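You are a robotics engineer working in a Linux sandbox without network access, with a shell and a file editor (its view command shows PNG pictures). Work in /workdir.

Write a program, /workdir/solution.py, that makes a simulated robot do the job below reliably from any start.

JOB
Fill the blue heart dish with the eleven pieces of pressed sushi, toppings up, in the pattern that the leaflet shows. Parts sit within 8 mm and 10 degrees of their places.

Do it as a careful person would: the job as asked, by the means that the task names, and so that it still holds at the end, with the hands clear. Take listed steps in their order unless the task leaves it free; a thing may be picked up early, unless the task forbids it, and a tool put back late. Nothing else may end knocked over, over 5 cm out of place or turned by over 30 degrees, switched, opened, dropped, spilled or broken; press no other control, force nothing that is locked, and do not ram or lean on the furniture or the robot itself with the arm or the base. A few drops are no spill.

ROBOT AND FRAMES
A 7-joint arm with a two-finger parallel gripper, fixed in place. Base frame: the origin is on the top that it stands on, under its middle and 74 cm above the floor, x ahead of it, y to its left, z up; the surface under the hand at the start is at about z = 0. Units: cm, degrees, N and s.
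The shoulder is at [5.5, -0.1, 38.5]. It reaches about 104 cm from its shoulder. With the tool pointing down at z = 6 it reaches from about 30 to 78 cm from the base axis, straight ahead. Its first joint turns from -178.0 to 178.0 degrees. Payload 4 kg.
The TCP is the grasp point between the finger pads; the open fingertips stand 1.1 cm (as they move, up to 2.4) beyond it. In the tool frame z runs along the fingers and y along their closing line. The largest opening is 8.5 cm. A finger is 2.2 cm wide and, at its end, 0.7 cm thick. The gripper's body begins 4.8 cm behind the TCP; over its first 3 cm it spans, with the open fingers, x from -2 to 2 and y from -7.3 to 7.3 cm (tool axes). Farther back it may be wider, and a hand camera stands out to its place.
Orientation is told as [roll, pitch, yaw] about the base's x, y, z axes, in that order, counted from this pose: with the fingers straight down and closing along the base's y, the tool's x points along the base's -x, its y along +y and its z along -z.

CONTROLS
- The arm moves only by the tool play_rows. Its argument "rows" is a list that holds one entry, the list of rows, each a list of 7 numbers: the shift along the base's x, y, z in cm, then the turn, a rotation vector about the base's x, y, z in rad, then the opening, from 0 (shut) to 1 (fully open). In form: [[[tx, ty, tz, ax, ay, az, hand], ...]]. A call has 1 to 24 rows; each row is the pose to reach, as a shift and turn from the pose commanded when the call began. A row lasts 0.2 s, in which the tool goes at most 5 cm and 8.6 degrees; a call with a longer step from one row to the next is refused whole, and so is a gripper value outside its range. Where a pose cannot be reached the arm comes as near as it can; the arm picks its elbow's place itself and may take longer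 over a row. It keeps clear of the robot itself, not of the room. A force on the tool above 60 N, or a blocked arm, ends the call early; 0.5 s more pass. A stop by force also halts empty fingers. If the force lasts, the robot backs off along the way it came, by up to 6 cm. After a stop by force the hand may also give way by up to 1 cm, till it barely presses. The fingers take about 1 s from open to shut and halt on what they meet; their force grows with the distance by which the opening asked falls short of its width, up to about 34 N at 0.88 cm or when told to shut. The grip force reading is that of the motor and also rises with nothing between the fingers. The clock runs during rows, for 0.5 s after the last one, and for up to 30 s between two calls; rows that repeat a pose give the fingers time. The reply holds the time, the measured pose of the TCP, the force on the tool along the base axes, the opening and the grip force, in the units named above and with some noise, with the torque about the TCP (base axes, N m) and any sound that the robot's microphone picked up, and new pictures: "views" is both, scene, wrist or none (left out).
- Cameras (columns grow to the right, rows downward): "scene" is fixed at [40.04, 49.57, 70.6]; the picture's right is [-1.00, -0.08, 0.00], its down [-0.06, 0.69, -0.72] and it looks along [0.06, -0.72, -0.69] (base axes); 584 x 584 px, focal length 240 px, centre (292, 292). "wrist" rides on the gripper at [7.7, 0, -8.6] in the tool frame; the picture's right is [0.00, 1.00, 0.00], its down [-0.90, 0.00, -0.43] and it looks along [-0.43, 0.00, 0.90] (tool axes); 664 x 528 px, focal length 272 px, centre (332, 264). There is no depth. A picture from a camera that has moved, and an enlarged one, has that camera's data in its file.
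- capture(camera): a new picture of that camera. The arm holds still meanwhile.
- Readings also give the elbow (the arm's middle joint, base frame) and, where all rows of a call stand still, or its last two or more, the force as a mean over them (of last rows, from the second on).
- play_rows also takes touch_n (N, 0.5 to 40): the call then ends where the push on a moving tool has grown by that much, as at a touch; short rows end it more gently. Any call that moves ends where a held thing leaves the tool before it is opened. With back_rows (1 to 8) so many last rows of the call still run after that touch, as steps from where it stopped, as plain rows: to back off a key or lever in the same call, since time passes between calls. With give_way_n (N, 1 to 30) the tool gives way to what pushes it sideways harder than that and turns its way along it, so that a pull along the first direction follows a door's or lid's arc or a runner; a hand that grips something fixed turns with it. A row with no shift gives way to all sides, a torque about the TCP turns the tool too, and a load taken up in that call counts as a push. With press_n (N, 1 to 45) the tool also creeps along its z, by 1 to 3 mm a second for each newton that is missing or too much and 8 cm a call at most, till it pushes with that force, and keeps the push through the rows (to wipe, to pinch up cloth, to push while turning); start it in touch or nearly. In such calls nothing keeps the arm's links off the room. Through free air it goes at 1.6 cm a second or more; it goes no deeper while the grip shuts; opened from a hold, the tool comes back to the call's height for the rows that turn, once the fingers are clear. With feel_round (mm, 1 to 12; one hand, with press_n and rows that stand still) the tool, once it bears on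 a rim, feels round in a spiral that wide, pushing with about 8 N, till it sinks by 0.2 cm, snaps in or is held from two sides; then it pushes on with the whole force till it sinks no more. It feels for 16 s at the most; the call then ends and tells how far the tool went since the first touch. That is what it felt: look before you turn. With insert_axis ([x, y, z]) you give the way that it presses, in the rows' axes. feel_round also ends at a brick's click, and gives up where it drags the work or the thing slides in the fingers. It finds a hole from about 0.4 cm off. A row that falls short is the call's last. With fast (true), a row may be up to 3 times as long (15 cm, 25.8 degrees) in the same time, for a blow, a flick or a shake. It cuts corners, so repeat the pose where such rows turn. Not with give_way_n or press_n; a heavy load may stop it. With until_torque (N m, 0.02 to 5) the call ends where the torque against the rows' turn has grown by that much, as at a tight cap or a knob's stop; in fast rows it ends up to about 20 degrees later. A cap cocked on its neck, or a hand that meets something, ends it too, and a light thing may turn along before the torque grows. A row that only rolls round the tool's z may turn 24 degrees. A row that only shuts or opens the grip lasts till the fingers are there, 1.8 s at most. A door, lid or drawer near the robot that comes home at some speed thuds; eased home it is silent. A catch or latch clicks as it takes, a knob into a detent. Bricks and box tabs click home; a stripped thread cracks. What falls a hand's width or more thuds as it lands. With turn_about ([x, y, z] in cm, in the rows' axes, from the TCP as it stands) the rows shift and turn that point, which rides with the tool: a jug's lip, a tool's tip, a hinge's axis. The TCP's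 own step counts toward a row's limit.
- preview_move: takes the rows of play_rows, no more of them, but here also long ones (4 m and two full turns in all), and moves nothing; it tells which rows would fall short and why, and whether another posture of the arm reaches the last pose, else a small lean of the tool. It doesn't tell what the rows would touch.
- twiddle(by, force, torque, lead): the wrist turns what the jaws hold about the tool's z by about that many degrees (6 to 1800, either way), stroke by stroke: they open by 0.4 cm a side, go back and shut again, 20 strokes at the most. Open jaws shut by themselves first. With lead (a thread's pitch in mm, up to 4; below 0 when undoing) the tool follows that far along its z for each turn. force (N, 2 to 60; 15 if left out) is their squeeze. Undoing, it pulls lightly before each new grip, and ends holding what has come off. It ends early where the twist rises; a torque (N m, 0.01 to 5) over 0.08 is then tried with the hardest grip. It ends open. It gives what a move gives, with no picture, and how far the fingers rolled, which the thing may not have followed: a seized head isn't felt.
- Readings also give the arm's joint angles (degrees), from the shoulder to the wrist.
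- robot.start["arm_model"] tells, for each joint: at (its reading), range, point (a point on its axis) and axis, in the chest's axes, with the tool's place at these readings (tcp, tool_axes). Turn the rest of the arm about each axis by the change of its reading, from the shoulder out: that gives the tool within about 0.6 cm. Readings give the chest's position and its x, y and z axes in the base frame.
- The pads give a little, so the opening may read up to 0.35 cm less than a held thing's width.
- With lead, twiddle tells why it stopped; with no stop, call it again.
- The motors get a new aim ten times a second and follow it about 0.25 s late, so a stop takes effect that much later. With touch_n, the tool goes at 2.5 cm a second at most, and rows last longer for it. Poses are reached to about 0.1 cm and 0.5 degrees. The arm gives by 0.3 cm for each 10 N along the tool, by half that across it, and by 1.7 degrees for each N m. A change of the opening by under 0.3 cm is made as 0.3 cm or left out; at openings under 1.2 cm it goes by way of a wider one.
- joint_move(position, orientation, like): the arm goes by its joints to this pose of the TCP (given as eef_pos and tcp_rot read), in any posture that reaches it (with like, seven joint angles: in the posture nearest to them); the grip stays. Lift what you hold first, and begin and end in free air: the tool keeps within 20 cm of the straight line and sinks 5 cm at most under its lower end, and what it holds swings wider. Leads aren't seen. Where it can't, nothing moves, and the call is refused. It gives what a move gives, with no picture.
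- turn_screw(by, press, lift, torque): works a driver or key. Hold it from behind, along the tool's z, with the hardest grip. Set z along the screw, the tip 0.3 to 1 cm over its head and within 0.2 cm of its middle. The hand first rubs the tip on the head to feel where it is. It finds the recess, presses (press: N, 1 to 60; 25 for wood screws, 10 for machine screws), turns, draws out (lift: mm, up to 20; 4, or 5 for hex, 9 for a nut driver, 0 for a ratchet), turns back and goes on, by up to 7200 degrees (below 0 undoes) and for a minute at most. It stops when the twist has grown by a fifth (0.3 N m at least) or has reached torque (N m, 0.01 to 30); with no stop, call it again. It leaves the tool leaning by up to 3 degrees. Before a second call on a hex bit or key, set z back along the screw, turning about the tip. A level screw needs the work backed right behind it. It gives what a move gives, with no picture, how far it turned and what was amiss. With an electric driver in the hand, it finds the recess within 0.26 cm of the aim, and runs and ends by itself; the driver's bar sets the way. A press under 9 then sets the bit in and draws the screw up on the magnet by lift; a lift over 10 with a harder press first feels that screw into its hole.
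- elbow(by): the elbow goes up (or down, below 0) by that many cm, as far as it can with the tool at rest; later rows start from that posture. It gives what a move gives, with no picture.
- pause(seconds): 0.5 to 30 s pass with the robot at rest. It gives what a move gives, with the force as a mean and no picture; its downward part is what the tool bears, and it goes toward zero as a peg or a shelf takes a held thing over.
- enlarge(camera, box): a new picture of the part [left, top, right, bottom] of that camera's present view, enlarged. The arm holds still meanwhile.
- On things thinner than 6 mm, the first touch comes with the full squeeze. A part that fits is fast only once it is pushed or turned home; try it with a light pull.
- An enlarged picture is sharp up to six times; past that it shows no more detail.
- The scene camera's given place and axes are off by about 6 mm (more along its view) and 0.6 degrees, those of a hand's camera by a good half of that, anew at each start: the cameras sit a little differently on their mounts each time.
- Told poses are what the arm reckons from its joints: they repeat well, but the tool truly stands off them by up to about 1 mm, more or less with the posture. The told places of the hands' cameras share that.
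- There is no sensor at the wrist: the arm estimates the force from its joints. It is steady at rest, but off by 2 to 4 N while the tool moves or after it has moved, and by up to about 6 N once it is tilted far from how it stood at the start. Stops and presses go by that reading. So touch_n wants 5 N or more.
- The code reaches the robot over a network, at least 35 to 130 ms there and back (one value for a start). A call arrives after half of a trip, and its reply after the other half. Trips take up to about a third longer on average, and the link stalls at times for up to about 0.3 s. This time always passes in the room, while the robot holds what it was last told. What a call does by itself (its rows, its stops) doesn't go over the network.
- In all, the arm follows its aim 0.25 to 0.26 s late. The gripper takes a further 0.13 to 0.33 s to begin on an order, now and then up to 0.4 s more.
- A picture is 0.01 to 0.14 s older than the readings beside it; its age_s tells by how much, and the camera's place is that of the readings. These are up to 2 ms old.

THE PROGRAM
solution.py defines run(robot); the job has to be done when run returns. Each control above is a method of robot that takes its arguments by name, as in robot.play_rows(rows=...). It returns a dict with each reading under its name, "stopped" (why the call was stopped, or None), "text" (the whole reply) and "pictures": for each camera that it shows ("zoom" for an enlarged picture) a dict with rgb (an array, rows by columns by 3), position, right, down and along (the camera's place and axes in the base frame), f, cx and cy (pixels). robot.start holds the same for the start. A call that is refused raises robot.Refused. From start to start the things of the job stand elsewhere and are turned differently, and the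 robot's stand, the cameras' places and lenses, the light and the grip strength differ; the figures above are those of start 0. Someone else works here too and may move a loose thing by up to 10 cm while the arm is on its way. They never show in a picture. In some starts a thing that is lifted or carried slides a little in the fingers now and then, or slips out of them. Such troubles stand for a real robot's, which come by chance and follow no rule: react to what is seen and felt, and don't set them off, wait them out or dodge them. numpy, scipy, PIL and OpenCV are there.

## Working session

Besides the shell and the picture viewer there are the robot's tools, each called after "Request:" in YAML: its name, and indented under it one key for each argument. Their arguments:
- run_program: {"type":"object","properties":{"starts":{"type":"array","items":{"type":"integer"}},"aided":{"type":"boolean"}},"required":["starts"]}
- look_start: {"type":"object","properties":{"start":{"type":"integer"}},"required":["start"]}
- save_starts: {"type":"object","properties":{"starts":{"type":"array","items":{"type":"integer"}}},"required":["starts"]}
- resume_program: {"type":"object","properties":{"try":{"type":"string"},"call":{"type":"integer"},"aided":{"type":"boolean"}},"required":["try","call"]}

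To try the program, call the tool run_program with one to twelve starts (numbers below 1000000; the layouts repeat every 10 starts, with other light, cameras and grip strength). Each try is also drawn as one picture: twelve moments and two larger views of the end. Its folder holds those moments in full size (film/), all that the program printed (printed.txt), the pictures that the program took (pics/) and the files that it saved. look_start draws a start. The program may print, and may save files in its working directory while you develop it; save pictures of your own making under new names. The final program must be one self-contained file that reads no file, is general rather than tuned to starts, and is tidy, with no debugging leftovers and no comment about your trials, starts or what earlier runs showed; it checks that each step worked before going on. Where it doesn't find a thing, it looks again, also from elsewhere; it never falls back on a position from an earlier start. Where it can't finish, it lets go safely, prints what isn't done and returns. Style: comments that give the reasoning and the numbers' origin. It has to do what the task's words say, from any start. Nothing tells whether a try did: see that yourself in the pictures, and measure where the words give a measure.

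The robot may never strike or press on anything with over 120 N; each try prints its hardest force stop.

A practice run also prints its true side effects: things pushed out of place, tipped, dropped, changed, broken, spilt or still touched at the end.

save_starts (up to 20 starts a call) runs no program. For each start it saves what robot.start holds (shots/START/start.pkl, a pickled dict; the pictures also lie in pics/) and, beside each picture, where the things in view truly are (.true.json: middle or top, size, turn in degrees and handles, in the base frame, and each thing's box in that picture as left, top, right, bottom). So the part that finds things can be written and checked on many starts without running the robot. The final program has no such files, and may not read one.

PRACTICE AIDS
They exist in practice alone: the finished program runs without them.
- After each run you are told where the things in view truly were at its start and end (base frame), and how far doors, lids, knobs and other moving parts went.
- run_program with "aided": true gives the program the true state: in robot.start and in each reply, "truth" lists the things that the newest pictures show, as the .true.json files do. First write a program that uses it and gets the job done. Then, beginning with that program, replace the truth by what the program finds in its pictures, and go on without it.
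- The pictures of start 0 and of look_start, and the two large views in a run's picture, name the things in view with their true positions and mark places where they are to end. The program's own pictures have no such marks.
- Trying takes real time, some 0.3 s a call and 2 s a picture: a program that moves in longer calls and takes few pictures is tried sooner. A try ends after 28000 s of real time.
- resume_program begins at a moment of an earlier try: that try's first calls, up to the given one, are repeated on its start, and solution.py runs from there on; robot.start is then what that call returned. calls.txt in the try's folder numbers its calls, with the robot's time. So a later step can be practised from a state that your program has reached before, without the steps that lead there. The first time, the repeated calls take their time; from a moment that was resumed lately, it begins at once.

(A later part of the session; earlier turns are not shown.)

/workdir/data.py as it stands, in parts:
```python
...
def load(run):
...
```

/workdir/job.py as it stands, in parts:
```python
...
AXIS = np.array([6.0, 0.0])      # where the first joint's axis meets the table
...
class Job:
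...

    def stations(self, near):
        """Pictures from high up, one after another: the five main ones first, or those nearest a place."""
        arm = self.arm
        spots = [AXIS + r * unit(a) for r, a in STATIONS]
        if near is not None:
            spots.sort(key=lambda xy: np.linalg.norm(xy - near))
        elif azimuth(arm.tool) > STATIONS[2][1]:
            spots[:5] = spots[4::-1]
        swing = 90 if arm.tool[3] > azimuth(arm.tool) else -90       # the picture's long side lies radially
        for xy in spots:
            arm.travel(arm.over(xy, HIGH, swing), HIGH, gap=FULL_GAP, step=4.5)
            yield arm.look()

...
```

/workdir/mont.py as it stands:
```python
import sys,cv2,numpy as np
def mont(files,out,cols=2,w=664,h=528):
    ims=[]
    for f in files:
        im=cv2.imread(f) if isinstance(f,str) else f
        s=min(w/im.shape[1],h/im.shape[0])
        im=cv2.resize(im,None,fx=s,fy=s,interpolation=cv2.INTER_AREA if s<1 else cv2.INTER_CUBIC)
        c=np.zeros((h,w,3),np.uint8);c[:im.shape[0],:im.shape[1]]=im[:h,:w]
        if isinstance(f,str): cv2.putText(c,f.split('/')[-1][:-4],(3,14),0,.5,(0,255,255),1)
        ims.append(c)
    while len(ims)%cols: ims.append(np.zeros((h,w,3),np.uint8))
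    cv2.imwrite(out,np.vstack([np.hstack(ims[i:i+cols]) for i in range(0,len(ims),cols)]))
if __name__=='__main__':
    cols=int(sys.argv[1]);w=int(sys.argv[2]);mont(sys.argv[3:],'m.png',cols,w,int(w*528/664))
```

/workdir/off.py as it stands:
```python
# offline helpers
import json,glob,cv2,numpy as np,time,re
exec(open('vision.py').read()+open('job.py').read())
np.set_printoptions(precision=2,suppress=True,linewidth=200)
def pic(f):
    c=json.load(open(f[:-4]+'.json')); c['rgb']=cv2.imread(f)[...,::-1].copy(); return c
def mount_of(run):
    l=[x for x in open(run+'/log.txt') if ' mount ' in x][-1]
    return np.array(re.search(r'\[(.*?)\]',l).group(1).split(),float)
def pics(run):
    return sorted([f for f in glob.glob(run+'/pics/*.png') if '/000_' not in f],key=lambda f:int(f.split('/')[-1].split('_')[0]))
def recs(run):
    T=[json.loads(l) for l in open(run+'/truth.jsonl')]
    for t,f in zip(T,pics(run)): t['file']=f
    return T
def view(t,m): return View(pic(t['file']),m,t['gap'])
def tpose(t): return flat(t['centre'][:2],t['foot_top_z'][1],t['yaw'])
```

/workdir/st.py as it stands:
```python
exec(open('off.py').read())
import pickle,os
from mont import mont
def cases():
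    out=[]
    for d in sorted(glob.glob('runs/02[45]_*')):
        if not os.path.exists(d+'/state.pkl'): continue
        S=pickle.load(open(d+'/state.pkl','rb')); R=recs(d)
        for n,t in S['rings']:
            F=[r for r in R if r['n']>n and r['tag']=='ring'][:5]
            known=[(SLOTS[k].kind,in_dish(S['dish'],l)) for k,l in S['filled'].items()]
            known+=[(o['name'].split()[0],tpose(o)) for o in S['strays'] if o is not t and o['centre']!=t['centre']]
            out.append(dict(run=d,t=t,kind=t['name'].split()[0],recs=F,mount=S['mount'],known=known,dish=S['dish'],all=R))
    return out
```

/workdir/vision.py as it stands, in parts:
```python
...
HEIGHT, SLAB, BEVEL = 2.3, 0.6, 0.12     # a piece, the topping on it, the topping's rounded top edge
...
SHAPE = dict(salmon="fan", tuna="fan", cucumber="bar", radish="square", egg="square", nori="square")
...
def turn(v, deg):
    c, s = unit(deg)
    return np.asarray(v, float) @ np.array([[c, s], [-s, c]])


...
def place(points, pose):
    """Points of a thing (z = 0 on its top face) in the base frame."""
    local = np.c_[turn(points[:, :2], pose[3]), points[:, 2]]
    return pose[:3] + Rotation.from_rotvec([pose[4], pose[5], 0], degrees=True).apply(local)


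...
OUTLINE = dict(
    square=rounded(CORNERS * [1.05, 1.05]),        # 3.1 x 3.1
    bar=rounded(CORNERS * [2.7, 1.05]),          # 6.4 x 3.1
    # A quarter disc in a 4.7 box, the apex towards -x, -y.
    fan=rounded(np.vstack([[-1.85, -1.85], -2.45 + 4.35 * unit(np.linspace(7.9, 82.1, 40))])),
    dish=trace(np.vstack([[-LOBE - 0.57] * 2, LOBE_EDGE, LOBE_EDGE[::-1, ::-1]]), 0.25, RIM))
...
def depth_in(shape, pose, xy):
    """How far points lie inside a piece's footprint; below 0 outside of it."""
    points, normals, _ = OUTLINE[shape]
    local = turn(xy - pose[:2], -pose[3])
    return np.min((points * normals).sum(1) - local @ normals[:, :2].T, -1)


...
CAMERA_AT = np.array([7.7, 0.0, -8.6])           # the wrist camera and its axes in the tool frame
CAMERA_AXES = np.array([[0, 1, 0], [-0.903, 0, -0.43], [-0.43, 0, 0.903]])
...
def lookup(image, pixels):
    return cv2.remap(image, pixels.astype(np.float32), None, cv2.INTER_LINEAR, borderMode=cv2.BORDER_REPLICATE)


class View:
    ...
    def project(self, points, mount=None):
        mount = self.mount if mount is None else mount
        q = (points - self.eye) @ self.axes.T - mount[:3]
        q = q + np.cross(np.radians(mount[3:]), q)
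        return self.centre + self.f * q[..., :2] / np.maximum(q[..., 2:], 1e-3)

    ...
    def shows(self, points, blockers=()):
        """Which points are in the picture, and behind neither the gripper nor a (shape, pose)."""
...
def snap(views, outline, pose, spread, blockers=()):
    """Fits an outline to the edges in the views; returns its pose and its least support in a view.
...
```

View /workdir/m.png

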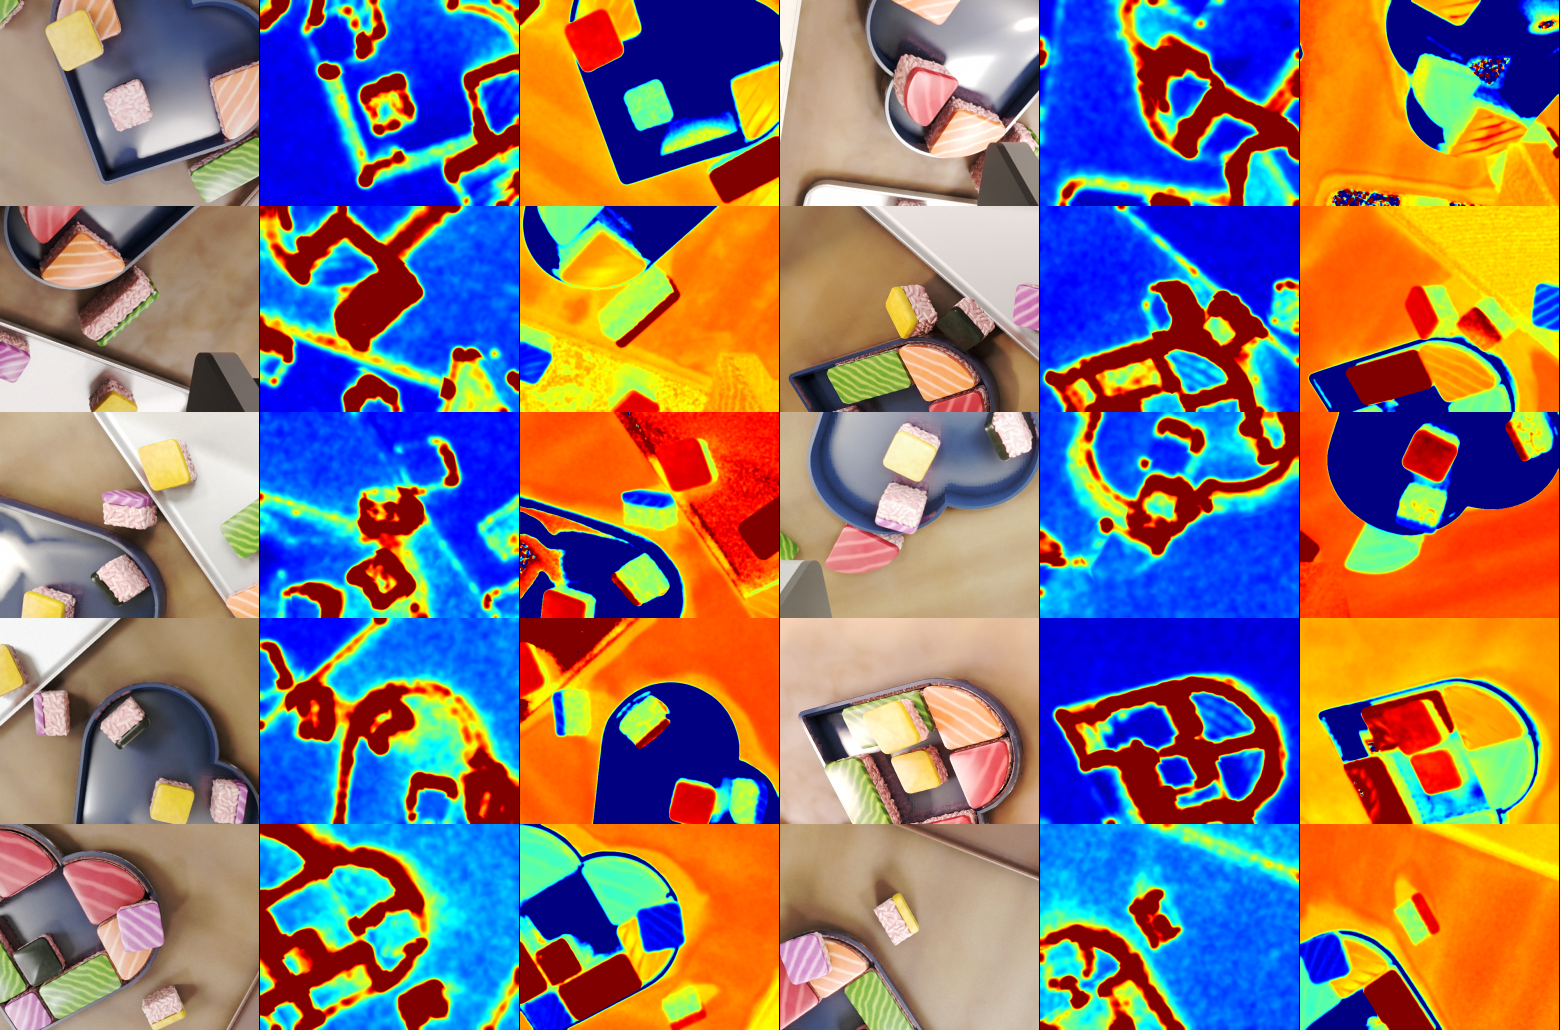

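```bash
cd /workdir && cat > stray.py <<'E'
from scipy.ndimage import gaussian_filter
# Points all over a piece, their outward normals times the area that each stands for, and which are rice.
Skin = namedtuple("Skin", "points areas rice")


def skin(shape):
    points, normals, _ = (part[::3] for part in OUTLINE[shape])          # 0.45 apart
    grid = np.array(list(product(np.arange(-7, 8) * 0.44, repeat=2)))
    face = np.pad(grid[depth_in(shape, np.zeros(6), grid) > 0.1], ((0, 0), (0, 1)))
    parts = [(face - [0, 0, z], 0 * face + [0, 0, way * 0.44 ** 2]) for z, way in ((0, 1), (HEIGHT, -1))]
    levels = np.r_[0, SLAB / 2, np.linspace(SLAB, HEIGHT, 5)]
    parts += [(points - [0, 0, (a + b) / 2], normals * 0.45 * (b - a)) for a, b in zip(levels, levels[1:])]
    points, areas = map(np.vstack, zip(*parts))
    return Skin(points, areas, points[:, 2] < -SLAB)


SKIN = {shape: skin(shape) for shape in ("fan", "bar", "square")}
RANDOM = np.random.default_rng(0)

def own_colours(view, shape, pose):
    points, areas, rice = SKIN[shape]
    at = place(points, pose)
    ray = view.eye - at
    out = place(points + areas, pose) - at
    seen = view.shows(at) & ((out * ray).sum(1) > 0.25 * np.linalg.norm(out, axis=1) * np.linalg.norm(ray, axis=1))
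    rgb = lookup(view.rgb, view.project(at)[None])[0]
    return [rgb[seen & (rice == part)] for part in (False, True)]

def bins(lab):
    return tuple(np.moveaxis(((lab + [0, 64, 64]) / [8, 2, 2]).astype(int).clip(0, 79), -1, 0))

def table(lab):
    counts = np.zeros((13, 80, 80))
    np.add.at(counts, bins(lab), 1 / len(lab))
    return gaussian_filter(counts, 0.8, mode="nearest")

def relit(rgb, lo=0.5, hi=1.6, gl=0.35):
    n=20000
    c = rgb[RANDOM.integers(len(rgb), size=n)] * np.exp(RANDOM.uniform(np.log(lo), np.log(hi), (n, 1)))
    c = c.clip(0,1)
    c += (1 - c) * gl * RANDOM.random((n, 1)) ** 2
    return cv2.cvtColor(c.astype(np.float32)[None], cv2.COLOR_RGB2Lab)[0]

def cover(view, pieces, grow=1.08):
    mask = np.zeros(view.rgb.shape[:2], np.uint8)
    for shape, pose in pieces:
        p = SKIN[shape].points; m = p.mean(0)
        cv2.fillConvexPoly(mask, cv2.convexHull(view.project(place(m + grow * (p - m), pose)).astype(np.int32)), 1)
    return mask > 0

def evidence(view, tables, kind, known, centre, eps=2e-5):
    scale = view.f / np.linalg.norm(view.eye - centre)
    lab = cv2.GaussianBlur(view.lab, (0, 0), 0.04 * scale)
    others = cover(view, [(SHAPE[k], p) for k, p in known]); twins = cover(view, [(SHAPE[k], p) for k, p in known if k == kind])
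    near = cv2.circle(np.zeros(others.shape, np.uint8), view.project(centre).astype(int).tolist(), int(4.5 * scale), 1, -1) > 0
    ground = table(lab[~near & ~others][::3])
    maps = []
    for t, mask in zip(tables, (twins, others)):
        m = np.log((t + eps*.3) / (ground + eps))[bins(lab)].clip(-1, 1)
        m[mask] = np.minimum(m[mask], 0)
        maps.append(m)
    return maps
E
cat > t9.py <<'E'
exec(open('st.py').read()); exec(open('stray.py').read())
import sys
def learn(c):
    top,rice=[],[]
    for r in c['all']:
        if r['tag']!='close_in' or 'zoom' not in r['file']: continue
        T=[t for t in r['truth'] if t['name'].split()[0] in SHAPE]
        t=min(T,key=lambda t:np.linalg.norm(np.array(t['centre'][:2])-r['eef'][:2]))
        if t['name'].split()[0]!=c['kind']: continue
        v=view(r,c['mount']); p,q=snap([v],OUTLINE[SHAPE[c['kind']]],tpose(t),[.15,.15,.25,3,0,0])
        top,rice=own_colours(v,SHAPE[c['kind']],p)
    return top,rice
if __name__=='__main__':
  C=cases(); ims=[]
  for ci,vi in ((1,2),(2,4),(3,4),(5,1),(6,1),(7,1),(9,1),(10,0),(12,2),(14,1),(16,2),(17,3)):
    c=C[ci]; v=view(c['recs'][vi],c['mount']); top,rice=learn(c); print(ci,c['kind'],len(top),len(rice),top.mean(0),rice.mean(0))
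    T=[table(relit(top)),table(relit(rice,.6,2))]
    M=evidence(v,T,c['kind'],c['known'],np.array(c['t']['centre']))
    ims+=[(v.rgb[...,::-1]*255).astype(np.uint8)]+[cv2.applyColorMap(((m+1)*127).astype(np.uint8),cv2.COLORMAP_JET) for m in M]
  mont(ims,'m.png',6,260,206)
E
python3 t9.py
```

```text
Traceback (most recent call last):
  File "/workdir/t9.py", line 16, in <module>
    c=C[ci]; v=view(c['recs'][vi],c['mount']); top,rice=learn(c); print(ci,c['kind'],len(top),len(rice),top.mean(0),rice.mean(0))
                                                        ~~~~~^^^
  File "/workdir/t9.py", line 8, in learn
    t=min(T,key=lambda t:np.linalg.norm(np.array(t['centre'][:2])-r['eef'][:2]))
  File "/workdir/t9.py", line 8, in <lambda>
    t=min(T,key=lambda t:np.linalg.norm(np.array(t['centre'][:2])-r['eef'][:2]))
                                        ~~~~~~~~~~~~~~~~~~~~~~~~~^~~~~~~~~~~~~
ValueError: operands could not be broadcast together with shapes (2,) (0,) 
```

View /workdir/m.png

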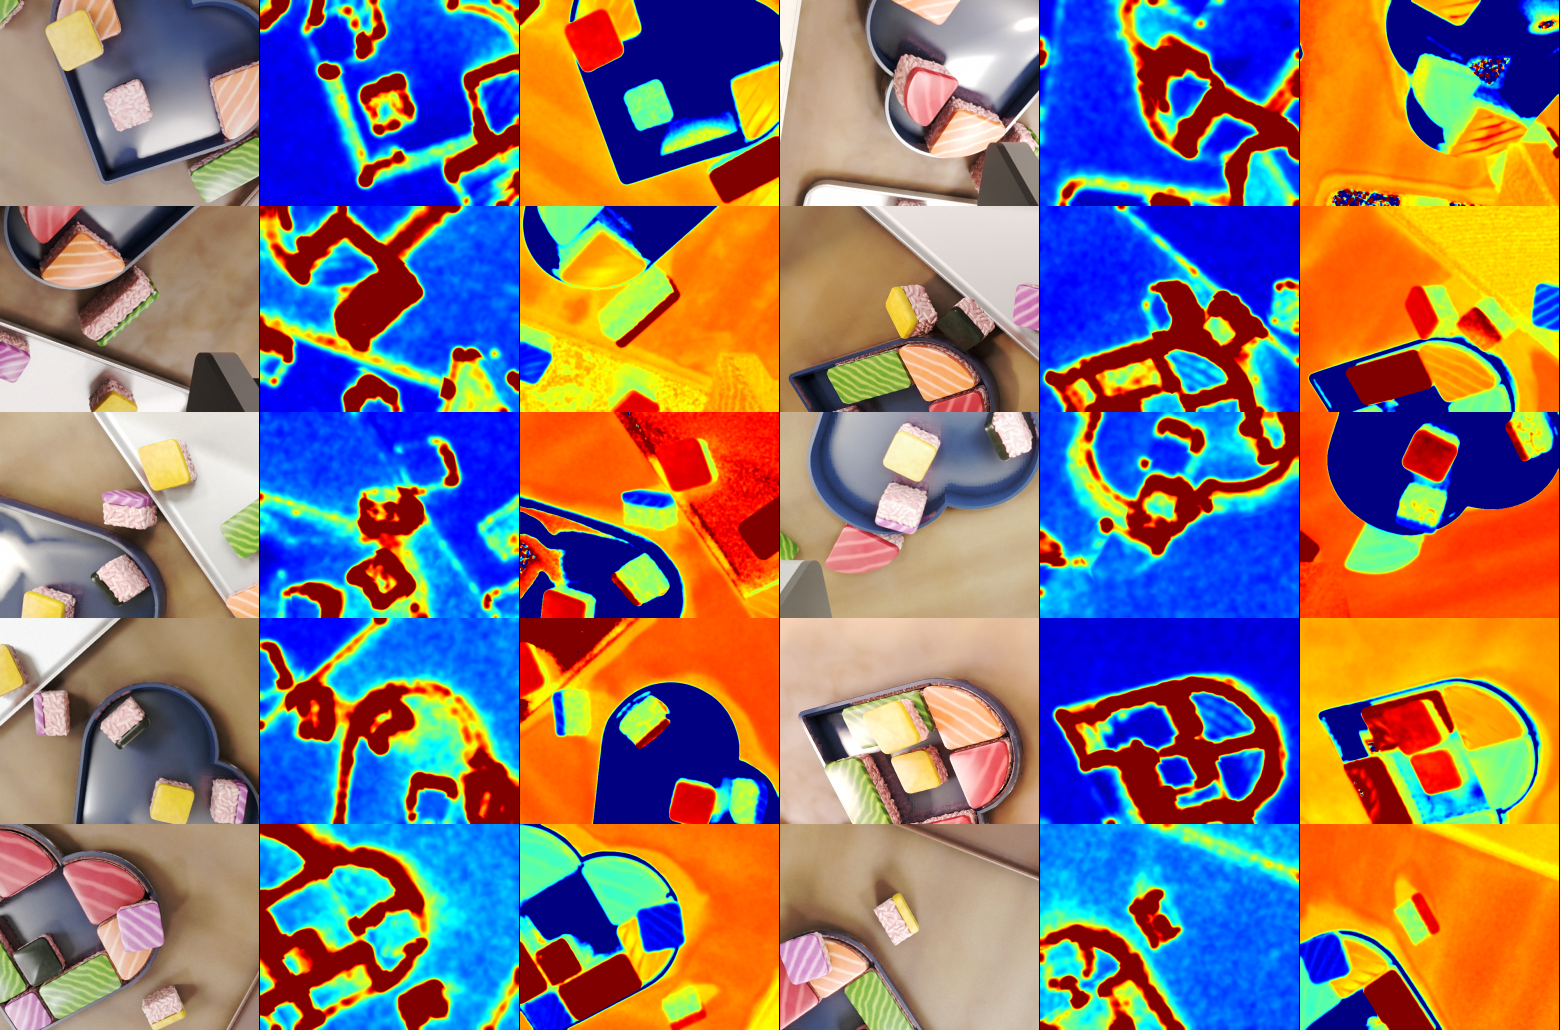

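```bash
cd /workdir && sed -i "s/np.array(t\['centre'\]\[:2\])-r\['eef'\]\[:2\]/np.array(t['centre'][:2])-r['pos'][:2]+7.7*np.array(json.load(open(r['file'][:-4]+'.json'))['down'][:2])*-1\/.9/" t9.py && python3 t9.py
```

```text
1 nori 61 24 [0.16 0.16 0.15] [0.59 0.46 0.48]
2 tuna 92 4 [0.82 0.43 0.43] [0.72 0.56 0.53]
3 cucumber 113 22 [0.57 0.69 0.39] [0.77 0.65 0.63]
5 egg 63 26 [0.87 0.75 0.4 ] [0.71 0.55 0.51]
6 egg 63 26 [0.87 0.75 0.4 ] [0.71 0.55 0.51]
7 nori 61 24 [0.26 0.26 0.22] [0.96 0.84 0.83]
9 radish 63 28 [0.83 0.62 0.76] [0.69 0.53 0.48]
10 radish 63 28 [0.83 0.62 0.76] [0.69 0.53 0.48]
12 nori 61 24 [0.23 0.23 0.2 ] [0.8  0.69 0.68]
14 egg 63 24 [0.92 0.81 0.59] [0.69 0.48 0.42]
16 radish 63 27 [0.75 0.56 0.69] [0.58 0.42 0.39]
17 egg 61 24 [0.94 0.84 0.41] [0.87 0.78 0.77]
```

View /workdir/m.png

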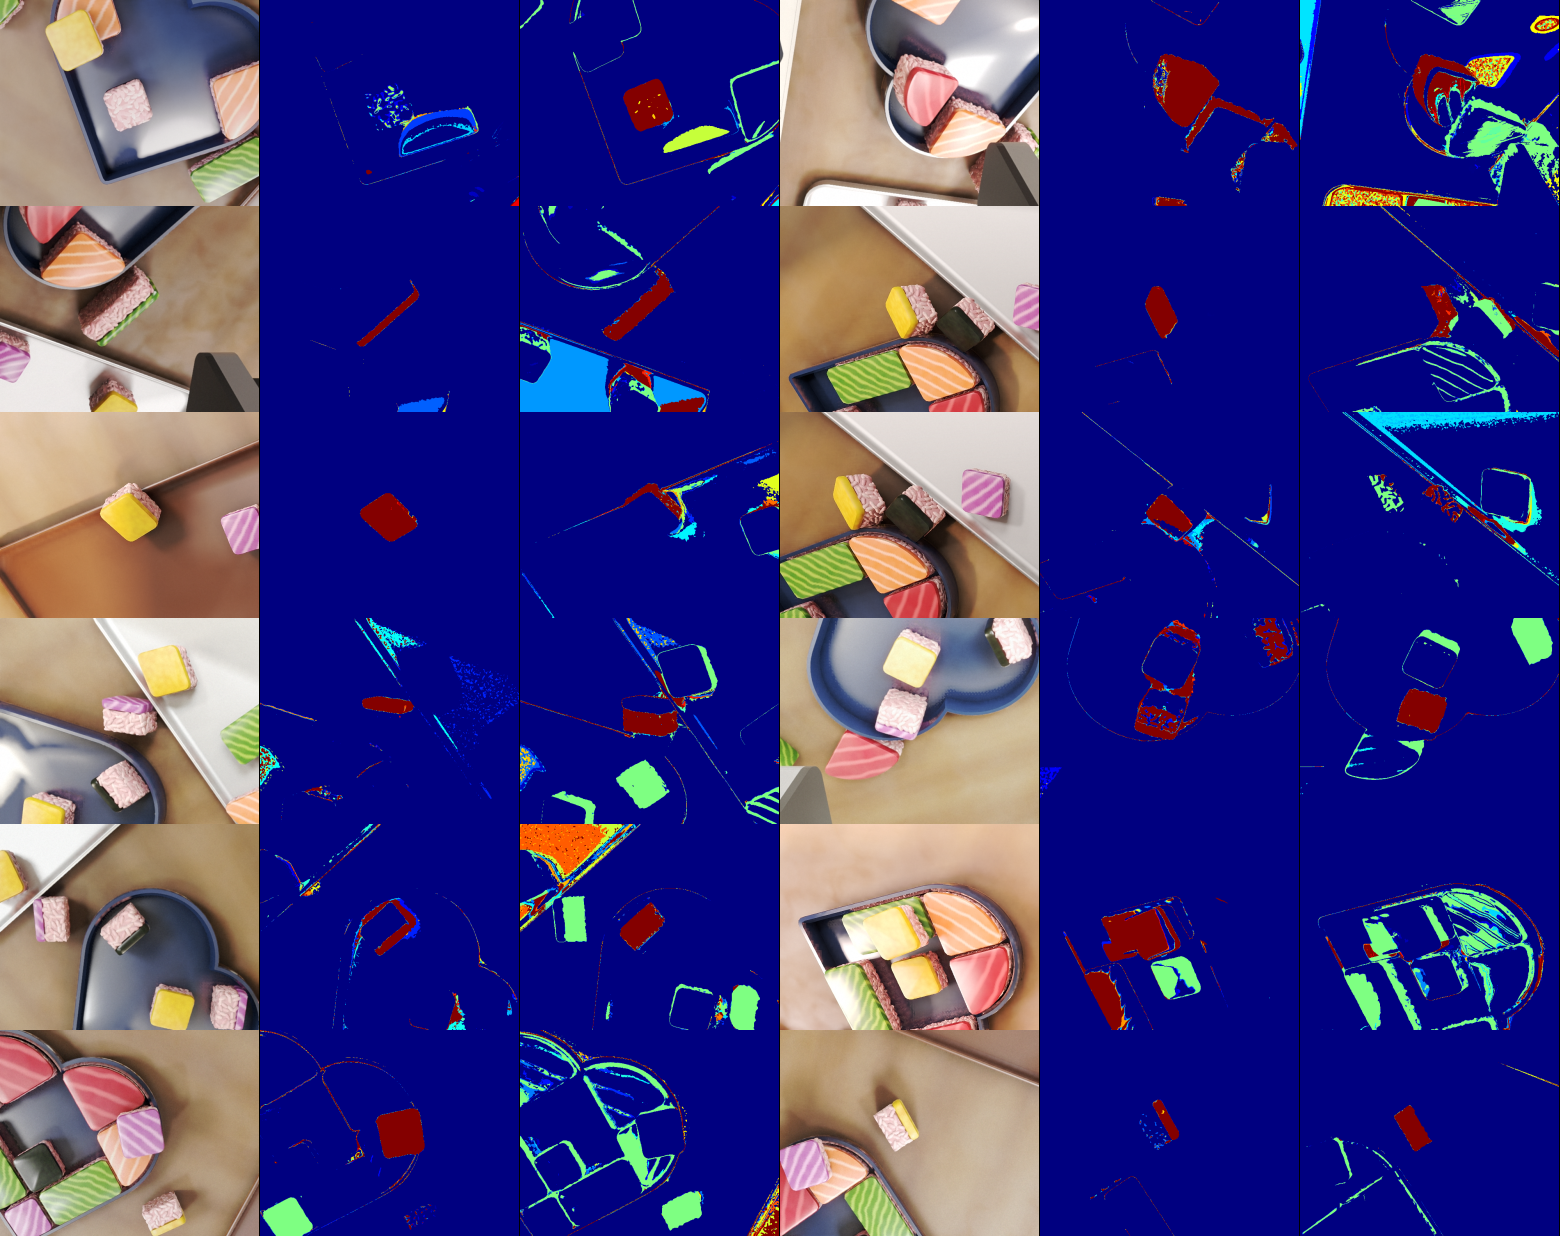

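```bash
cd /workdir && cat >> stray.py <<'E'

def evidence(view, tables, kind, known, centre, clear=4.5):
    scale = view.f / np.linalg.norm(view.eye - centre)
    lab = cv2.GaussianBlur(view.lab, (0, 0), 0.04 * scale)
    cells = bins(lab)
    top, rice, other = tables[kind][cells], tables["rice"][cells], np.zeros(lab.shape[:2])
    for k, pose in known:
        other = np.where(cover(view, [(SHAPE[k], pose)]), np.maximum.reduce([other, rice, tables[k][cells]]) + 1e-9, other)
    near = cv2.circle(np.zeros(other.shape, np.uint8), view.project(centre).astype(int).tolist(), int(clear * scale), 1, -1)
    other = other + table(lab[(near == 0) & (other == 0)][::3])[cells] + 2e-5
    return (np.dstack([top - other, rice - other]) / (top + rice + other)[..., None]).astype(np.float32)

def locate(views, maps, shape, centre):
    points, areas, rice = SKIN[shape]
    middle = points.mean(0)
    size=np.linalg.norm(areas,axis=1).sum()/4
    def merit(centres, turns, maps, thin):
        matrices = turns.as_matrix().transpose(0, 2, 1)
        at, out = centres[:, None] + (points - middle)[::thin] @ matrices, areas[::thin] @ matrices
        total = 0
        for view, m in zip(views, maps):
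            ray = view.eye - centre
            shown = lookup(m, view.project(at))
            total = total + ((out @ ray).clip(0) * np.where(rice[::thin], shown[..., 1], shown[..., 0])).sum(1) / np.linalg.norm(ray)
        return total * thin / len(views) / size + at[..., 2].min(1).clip(max=0)
    centres = centre + RANDOM.uniform(-1, 1, (6000, 3)) * [2.5, 2.5, 1.7]
    turns = Rotation.from_quat(RANDOM.normal(size=(6000, 4)))
    for keep, step in zip((80, 60, 40, 30, 20, 12, 8, 6, 4, 3, 2, 1), np.geomspace(0.6, 0.04, 12)):
        soft = [cv2.GaussianBlur(m, (0, 0), max(0.12, step / 2) * v.f / np.linalg.norm(v.eye - centre)) for v, m in zip(views, maps)]
        thin = 3 if keep > 15 else 1
        best = np.argsort(-merit(centres, turns, soft, thin))[:keep]
        centres, turns = centres[best], turns[best]
        for _ in range(3):
            noise = RANDOM.normal(0, step, (keep, 40, 6)) * RANDOM.random((keep,40,1)); noise[:, 0] = 0
            noise = noise.reshape(-1, 6)
            parent = np.repeat(np.arange(keep), 40)
            centres, turns = centres[parent] + noise[:, :3], Rotation.from_rotvec(noise[:, 3:] / 1.2) * turns[parent]
            scores = merit(centres, turns, soft, thin).reshape(keep, 40)
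            best = scores.argmax(1) + 40 * np.arange(keep)
            centres, turns = centres[best], turns[best]
    up = turns[0].apply([0, 0, 1])
    tilt = np.cross([0, 0, 1], up); tilt *= np.arccos(up[2]) / np.linalg.norm(tilt)
    yaw = (Rotation.from_rotvec(-tilt) * turns[0]).as_rotvec()[2]
    return np.array([*(centres[0] - turns[0].apply(middle)), *np.degrees([yaw, *tilt[:2]])]), scores.max()
E
cat > t10.py <<'E'
exec(open('st.py').read()); exec(open('stray.py').read())
import sys
def learn(c):
    S={k:[] for k in [*SHAPE,'rice']}
    for r in c['all']:
        if r['tag']!='close_in' or 'zoom' not in r['file']: continue
        T=[t for t in r['truth'] if t['name'].split()[0] in SHAPE]
        v=view(r,c['mount']); tcp=v.eye-CAMERA_AT@CAMERA_AXES.T@v.axes
        t=min(T,key=lambda t:np.linalg.norm(np.array(t['centre'][:2])-tcp[:2])); k=t['name'].split()[0]
        p,q=snap([v],OUTLINE[SHAPE[k]],tpose(t),[.15,.15,.25,3,0,0])
        top,rice=own_colours(v,SHAPE[k],p); S[k].append(top); S['rice'].append(rice)
    return {k:table(relit(np.vstack(s))) if s else np.zeros((13,80,80)) for k,s in S.items()}
def overlay(v,shape,pose,c):
    im=(v.rgb[...,::-1]*255).astype(np.uint8).copy()
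    for z,col in ((0,(0,255,0)),(HEIGHT,(255,0,0))):
        cv2.polylines(im,[v.project(place(OUTLINE[shape].points-[0,0,z],pose)).round().astype(np.int32)],True,col,2)
    x,y=v.project(np.array(c)).astype(int); r=130
    return im[max(0,y-r):y+r,max(0,x-r):x+r]
if __name__=='__main__':
  C=cases(); ims=[]; cache={}; rng=np.random.default_rng(1)
  for ci,c in enumerate(C):
    if c['run'] not in cache: cache[c['run']]=learn(c)
    T=cache[c['run']]; t=c['t']; shape=SHAPE[c['kind']]; t0=time.time()
    V=[view(r,c['mount']) for r in c['recs']]; centre=np.array([*(t['centre'][:2]+rng.normal(0,.8,2)),2.8])
    M=[evidence(v,T,c['kind'],c['known'],centre) for v in V]
    p,s=locate(V,M,shape,centre); P=place(SKIN[shape].points,p)
    print(ci,c['kind'],'score %.2f'%s,'d',place(np.array([[0,0,-1.15]]),p)[0]-t['centre'],'tilt %d/%d'%(np.hypot(*p[4:]),t['tilt']),'yaw',int(p[3]),t['yaw'],'%.1fs'%(time.time()-t0))
    ims+=[overlay(V[k],shape,p,t['centre']) for k in (0,2)]
  mont(ims,'m.png',8,190,190)
E
python3 t10.py
```

```text
0 egg score 0.70 d [ 0.03 -0.06 -0.07] tilt 4/0 yaw 102 -168.0 5.3s
1 nori score 0.72 d [ 0.08 -0.09 -0.11] tilt 173/180 yaw -90 10.0 5.4s
2 tuna score 0.80 d [ 0.08 -0.16  0.03] tilt 24/22 yaw -64 -65.0 7.6s
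3 cucumber score 0.68 d [ 0.08 -0.22  0.06] tilt 90/90 yaw 25 -155.0 8.8s
4 cucumber score 0.63 d [ 0.15 -0.05  0.08] tilt 89/90 yaw -64 -65.0 9.0s
5 egg score 0.62 d [0.2  0.06 0.06] tilt 42/41 yaw 32 -141.0 5.9s
6 egg score 0.72 d [ 0.18  0.02 -0.23] tilt 24/25 yaw 52 -128.0 5.3s
7 nori score 0.59 d [0.19 0.21 0.03] tilt 34/30 yaw 34 -149.0 5.1s
8 cucumber score 0.58 d [ 0.1  -0.1   0.05] tilt 89/90 yaw -26 -27.0 8.6s
9 radish score 0.66 d [ 0.04 -0.11 -0.02] tilt 88/90 yaw -81 -173.0 5.3s
10 radish score 0.67 d [ 0.07 -0.03 -0.15] tilt 87/90 yaw 93 55.0 5.1s
11 egg score 0.75 d [ 0.09 -0.09 -0.01] tilt 2/0 yaw -6 -97.0 4.7s
12 nori score 0.62 d [ 0.03 -0.05 -0.06] tilt 90/90 yaw 44 137.0 4.5s
13 radish score 0.62 d [-0.04  0.04  0.02] tilt 89/90 yaw -11 -96.0 5.4s
14 egg score 0.53 d [-0.17 -0.07  0.06] tilt 2/0 yaw -79 -169.0 5.9s
15 egg score 0.59 d [-0.1  -0.01  0.05] tilt 0/0 yaw -174 -85.0 5.7s
16 radish score 0.68 d [-0.29  0.13 -0.04] tilt 1/0 yaw 78 -101.0 5.3s
17 egg score 0.60 d [-0.2   0.17  0.03] tilt 87/90 yaw 0 -87.0 5.3s
```

View /workdir/m.png

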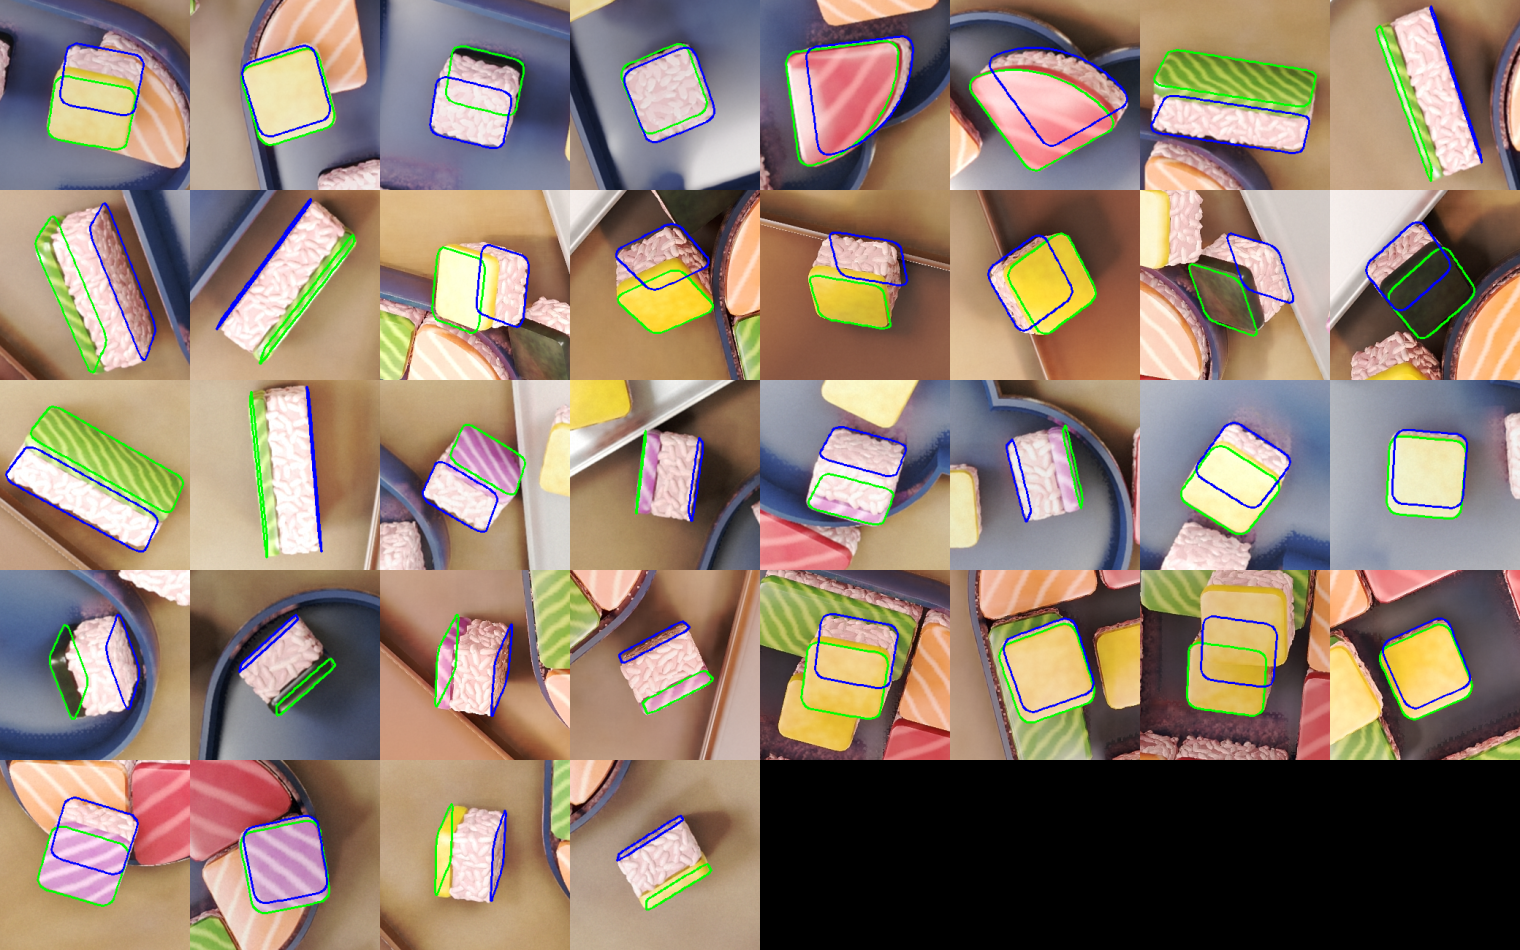

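```bash
cd /workdir
python3 - <<'E'
import json,numpy as np
c=json.load(open('start0/pics/000_scene.json'))
def ray(u,v): return np.array(c['along'])+np.array(c['right'])*(u-c['cx'])/c['f']+np.array(c['down'])*(v-c['cy'])/c['f']
P=np.array(c['position'])
def g(u,v,z=0): r=ray(u,v); return P+r*(z-P[2])/r[2]
a,b=g(355,230),g(148,372); print(a,b)
d=(b-a)/np.linalg.norm(b-a); n=np.array([d[1],-d[0],0]); dist=(a-[6,0,0])@n; print('wall normal az',np.degrees(np.arctan2(n[1],n[0])),'dist',dist)
for u,v in((347,92),(347,48),(200,52),(0,63)):
    r=ray(u,v); print((u,v),P+r*((a-P)@n)/(r@n))
z=(lambda r:(P+r*((a-P)@n)/(r@n))[2])(ray(200,52))
for u,v in((437,40),(200,32)): q=g(u,v,z); print(q,(q-[6,0,0])@n)
print('right wall',g(380,240),g(420,255))
E
```

```text
[ 14.14055562 -79.52722555   0.        ] [88.49062105 16.11806714  0.        ]
wall normal az -37.85978257198704 dist 55.23542853551721
(347, 92) [ 30.31610311 -58.71870353  63.34505114]
(347, 48) [ 32.15053799 -56.35885272  73.87946732]
(200, 52) [ 63.8102504  -15.63121594  72.14058214]
(0, 63) [82.70096107  8.67014199 70.57985946]
[29.30156667 16.04709766 72.14058214] 8.548334108402244
[48.45194408 25.76752354 72.14058214] 17.702117391621943
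right wall [  1.56443355 -69.62442265   0.        ] [-16.11060474 -56.81000556   0.        ]
```

```bash
cd /workdir && python3 - <<'E'
import json,numpy as np,cv2,glob
for s in range(10):
    T=json.load(open(glob.glob(f'shots/{s}/pics/*scene.true.json')[0]))
    T=T if isinstance(T,list) else list(T.values())[0]
    for t in T:
        if 'leaflet' in t['name']:
            c=np.array(t['centre'][:2])-[6,0]; print(s,t['centre'],t['size'],t['yaw'],'r %.1f az %.0f'%(np.hypot(*c),np.degrees(np.arctan2(c[1],c[0]))))
ims=[cv2.imread(f'shots/{s}/pics/000_scene.png') for s in (0,3,4,7,12,15)]
cv2.imwrite('m.png',np.vstack([np.hstack(ims[:3]),np.hstack(ims[3:])]))
E
grep -h STOP runs/02*/log.txt | grep -v 'left the tool' | cut -c1-160 | head
```

```text
269.9 #205   STOP stopped in row 3: the force on the tool changed by as much as was aske [28.3, -25.61, 4.78] 4.06 0.1
276.5 #213   STOP stopped in row 3: the force on the tool changed by as much as was aske [28.25, -25.48, 4.82] 4.06 0.2
282.9 #221   STOP stopped in row 3: the force on the tool changed by as much as was aske [28.22, -25.58, 4.88] 4.06 0.1
289.4 #229   STOP stopped in row 3: the force on the tool changed by as much as was aske [28.21, -25.6, 4.78] 4.06 0.4
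295.8 #237   STOP stopped in row 3: the force on the tool changed by as much as was aske [28.2, -25.6, 4.93] 4.06 0.1Traceback (most recent call last):
  File "<stdin>", line 5, in <module>
TypeError: 'float' object is not iterable
```

View /workdir/m.png

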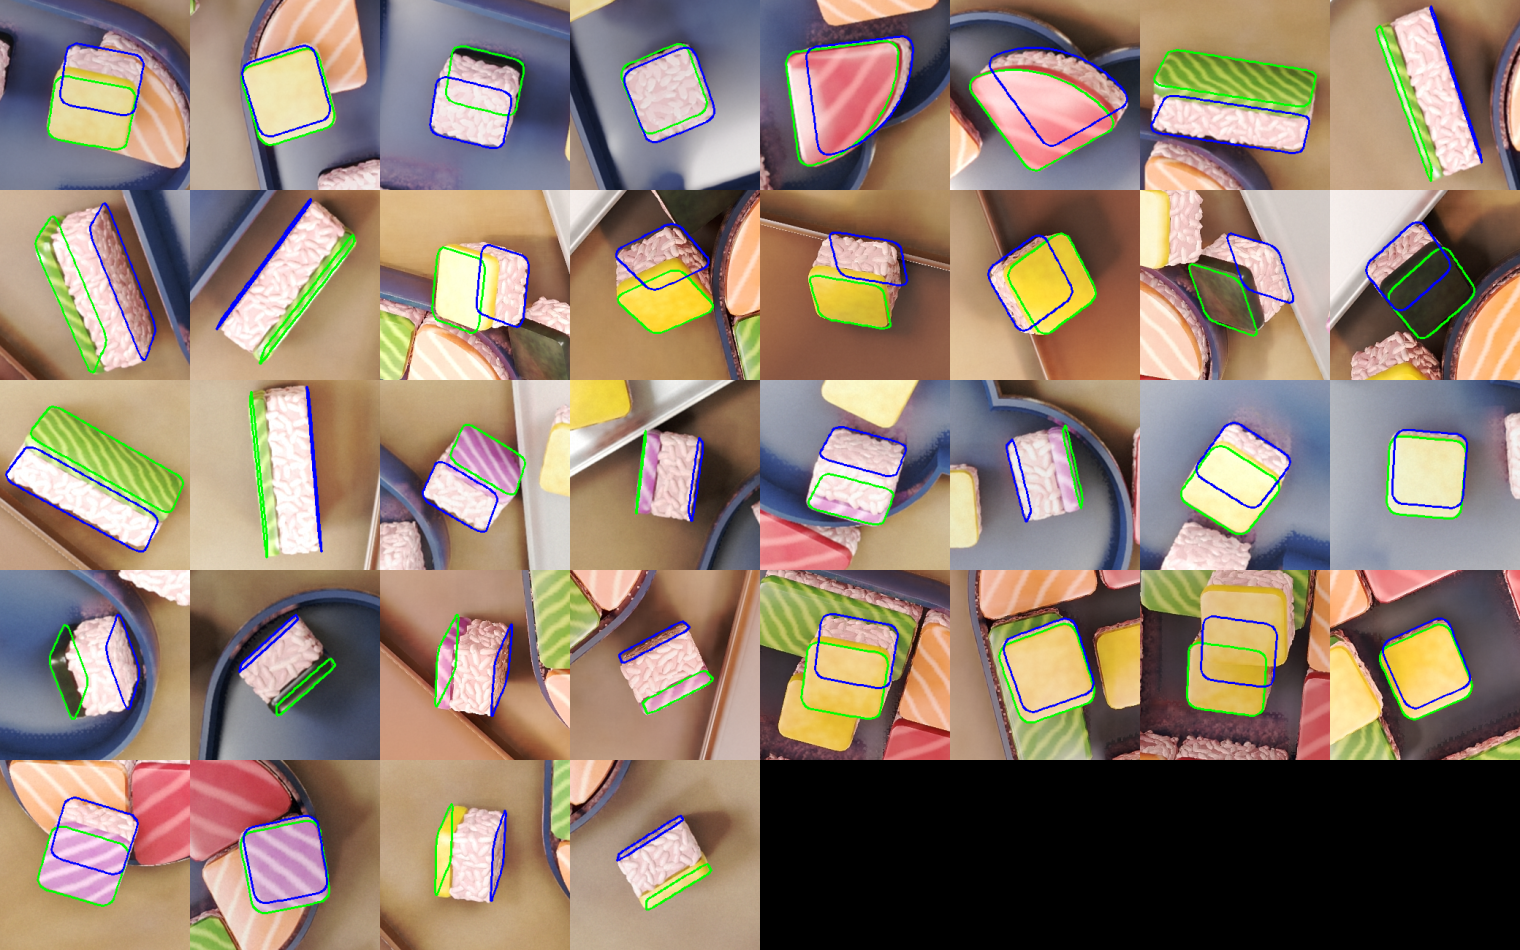

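```bash
cd /workdir && python3 - <<'E'
import json,numpy as np,cv2,glob
for s in range(10):
    T=json.load(open(glob.glob(f'shots/{s}/pics/*scene.true.json')[0]))
    T=[v for v in T.values() if isinstance(v,list)][0] if isinstance(T,dict) else T
    for t in T:
        if 'leaflet' in t['name']:
            c=np.array(t['centre'][:2])-[6,0]; print(s,t['centre'],t.get('size'),t['yaw'],'r %.1f az %.0f'%(np.hypot(*c),np.degrees(np.arctan2(c[1],c[0]))))
ims=[cv2.imread(f'shots/{s}/pics/000_scene.png') for s in (0,3,4,7)]
cv2.imwrite('m.png',np.vstack([np.hstack(ims[:2]),np.hstack(ims[2:])]))
E
```

```text
0 [47.1, -32.4, 13.3] [42.0, 19.3, 26.5] -136.0 r 52.3 az -38
1 [57.8, -20.7, 13.3] [42.0, 19.3, 26.5] -135.0 r 55.8 az -22
2 [57.6, -21.4, 13.3] [42.0, 19.3, 26.5] -134.0 r 55.9 az -23
3 [58.6, -20.4, 13.3] [42.0, 19.3, 26.5] -136.0 r 56.4 az -21
4 [55.1, -22.5, 13.3] [42.0, 19.3, 26.5] -135.0 r 54.0 az -25
5 [55.1, -22.5, 13.3] [42.0, 19.3, 26.5] -135.0 r 54.0 az -25
6 [56.7, -21.2, 13.3] [42.0, 19.3, 26.5] -136.0 r 55.0 az -23
7 [55.5, -23.1, 13.3] [42.0, 19.3, 26.5] -134.0 r 54.6 az -25
8 [59.0, -21.7, 13.3] [42.0, 19.3, 26.5] -135.0 r 57.3 az -22
9 [55.6, -23.5, 13.3] [42.0, 19.3, 26.5] -136.0 r 54.9 az -25
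```

View /workdir/m.png

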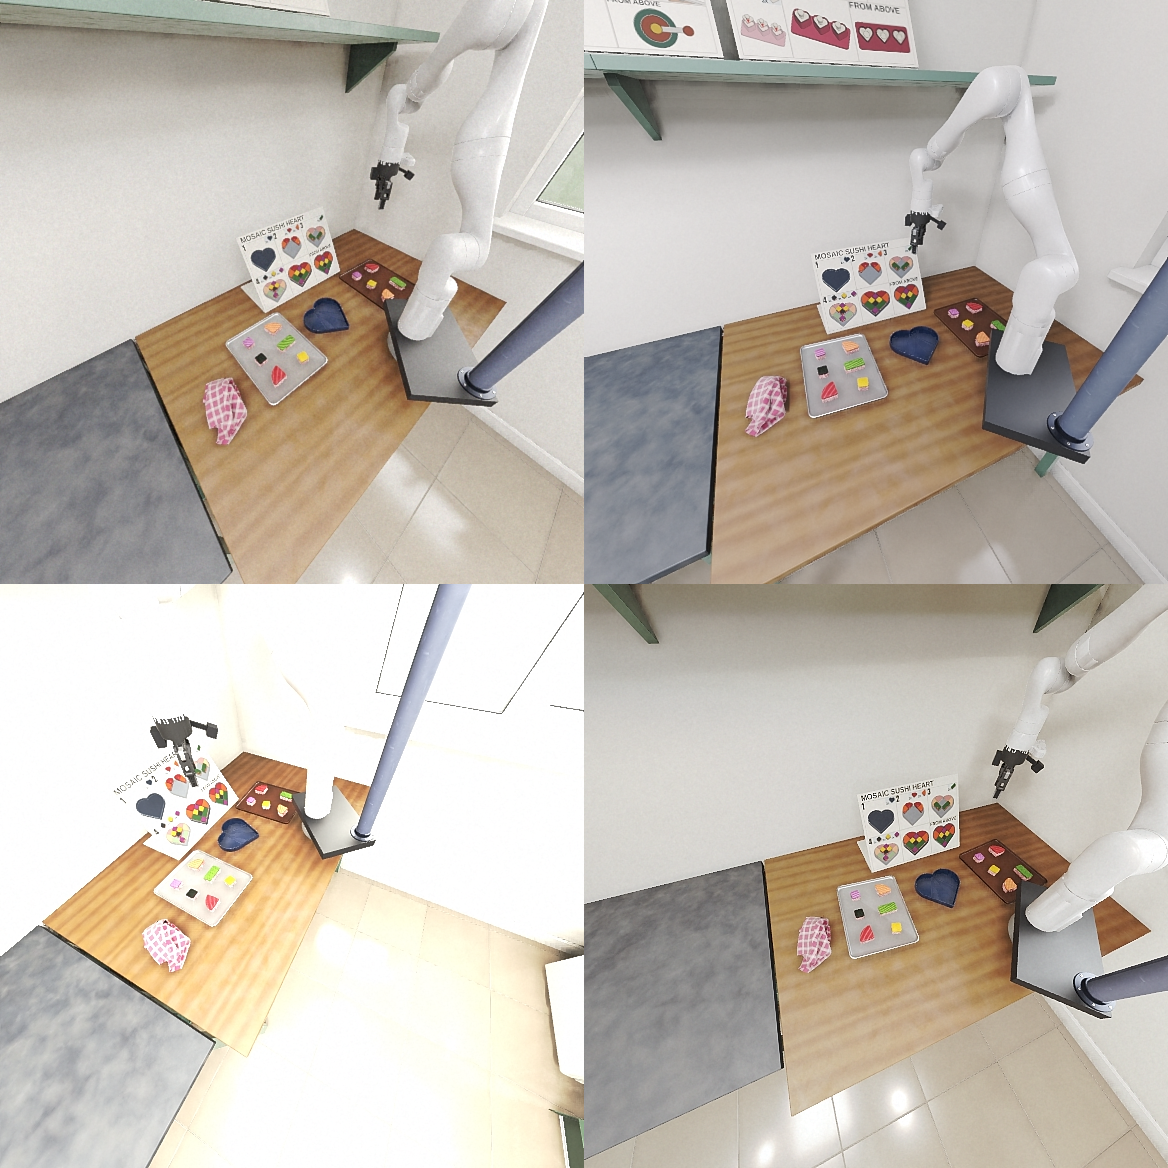

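```bash
cd /workdir && cat > tall.py <<'E'
def tall_points(views):
    """Points of whatever stands higher than the food, such as the leaflet: features that two views share."""
    sift, rays, found = cv2.SIFT_create(), [], [np.zeros((0, 3))]
    for view in views:
        keys, looks = sift.detectAndCompute((view.lab[..., 0] * 2.55).astype(np.uint8), None)
        if len(keys) > 1:
            q = np.c_[(cv2.KeyPoint_convert(keys) - view.centre) / view.f, np.ones(len(keys))]
            q = (q - np.cross(np.radians(view.mount[3:]), q)) @ view.axes
            rays.append((view.eye + view.mount[:3] @ view.axes, q, looks))
    for (eye, q, looks), (eye2, q2, looks2) in combinations(rays, 2):
        for best, second in cv2.BFMatcher().knnMatch(looks, looks2, k=2):
            if best.distance < 0.75 * second.distance:
                pair = np.c_[q[best.queryIdx], -q2[best.trainIdx]]
                way, miss = np.linalg.lstsq(pair, eye2 - eye, rcond=None)[:2]
                point = eye + way[0] * pair[:, 0]
                if miss.sum() < 0.2 ** 2 and 5 < point[2] < 28:
                    found.append(point[None])
    return np.vstack(found)
E
cat > t11.py <<'E'
exec(open('off.py').read()); exec(open('tall.py').read())
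import matplotlib; matplotlib.use('Agg'); import matplotlib.pyplot as plt
D=sorted(glob.glob('runs/020_*'))[:6]+sorted(glob.glob('runs/025_*'))[:6]
f,ax=plt.subplots(4,6,figsize=(18,11))
for i,d in enumerate(D):
    m=mount_of(d); R=recs(d); V=[view(r,m) for r in R[:14] if r['tag']=='stations']; t=time.time()
    P=tall_points(V); print(d,len(V),len(P),'%.1f'%(time.time()-t))
    a=turn(P[:,:2]-AXIS,45); A=ax[i//6*2,i%6]; A.scatter(a[:,0],a[:,1],c=P[:,2],s=8); A.set_xlim(-10,70);A.set_ylim(-50,60); A=ax[i//6*2+1,i%6]; A.scatter(a[:,0],P[:,2],s=8); A.set_xlim(-10,70); A.set_ylim(0,30)
plt.tight_layout(); plt.savefig('m.png',dpi=70)
E
python3 t11.py
```

```text
Traceback (most recent call last):
  File "/workdir/t11.py", line 2, in <module>
    import matplotlib; matplotlib.use('Agg'); import matplotlib.pyplot as plt
    ^^^^^^^^^^^^^^^^^
ModuleNotFoundError: No module named 'matplotlib'
```

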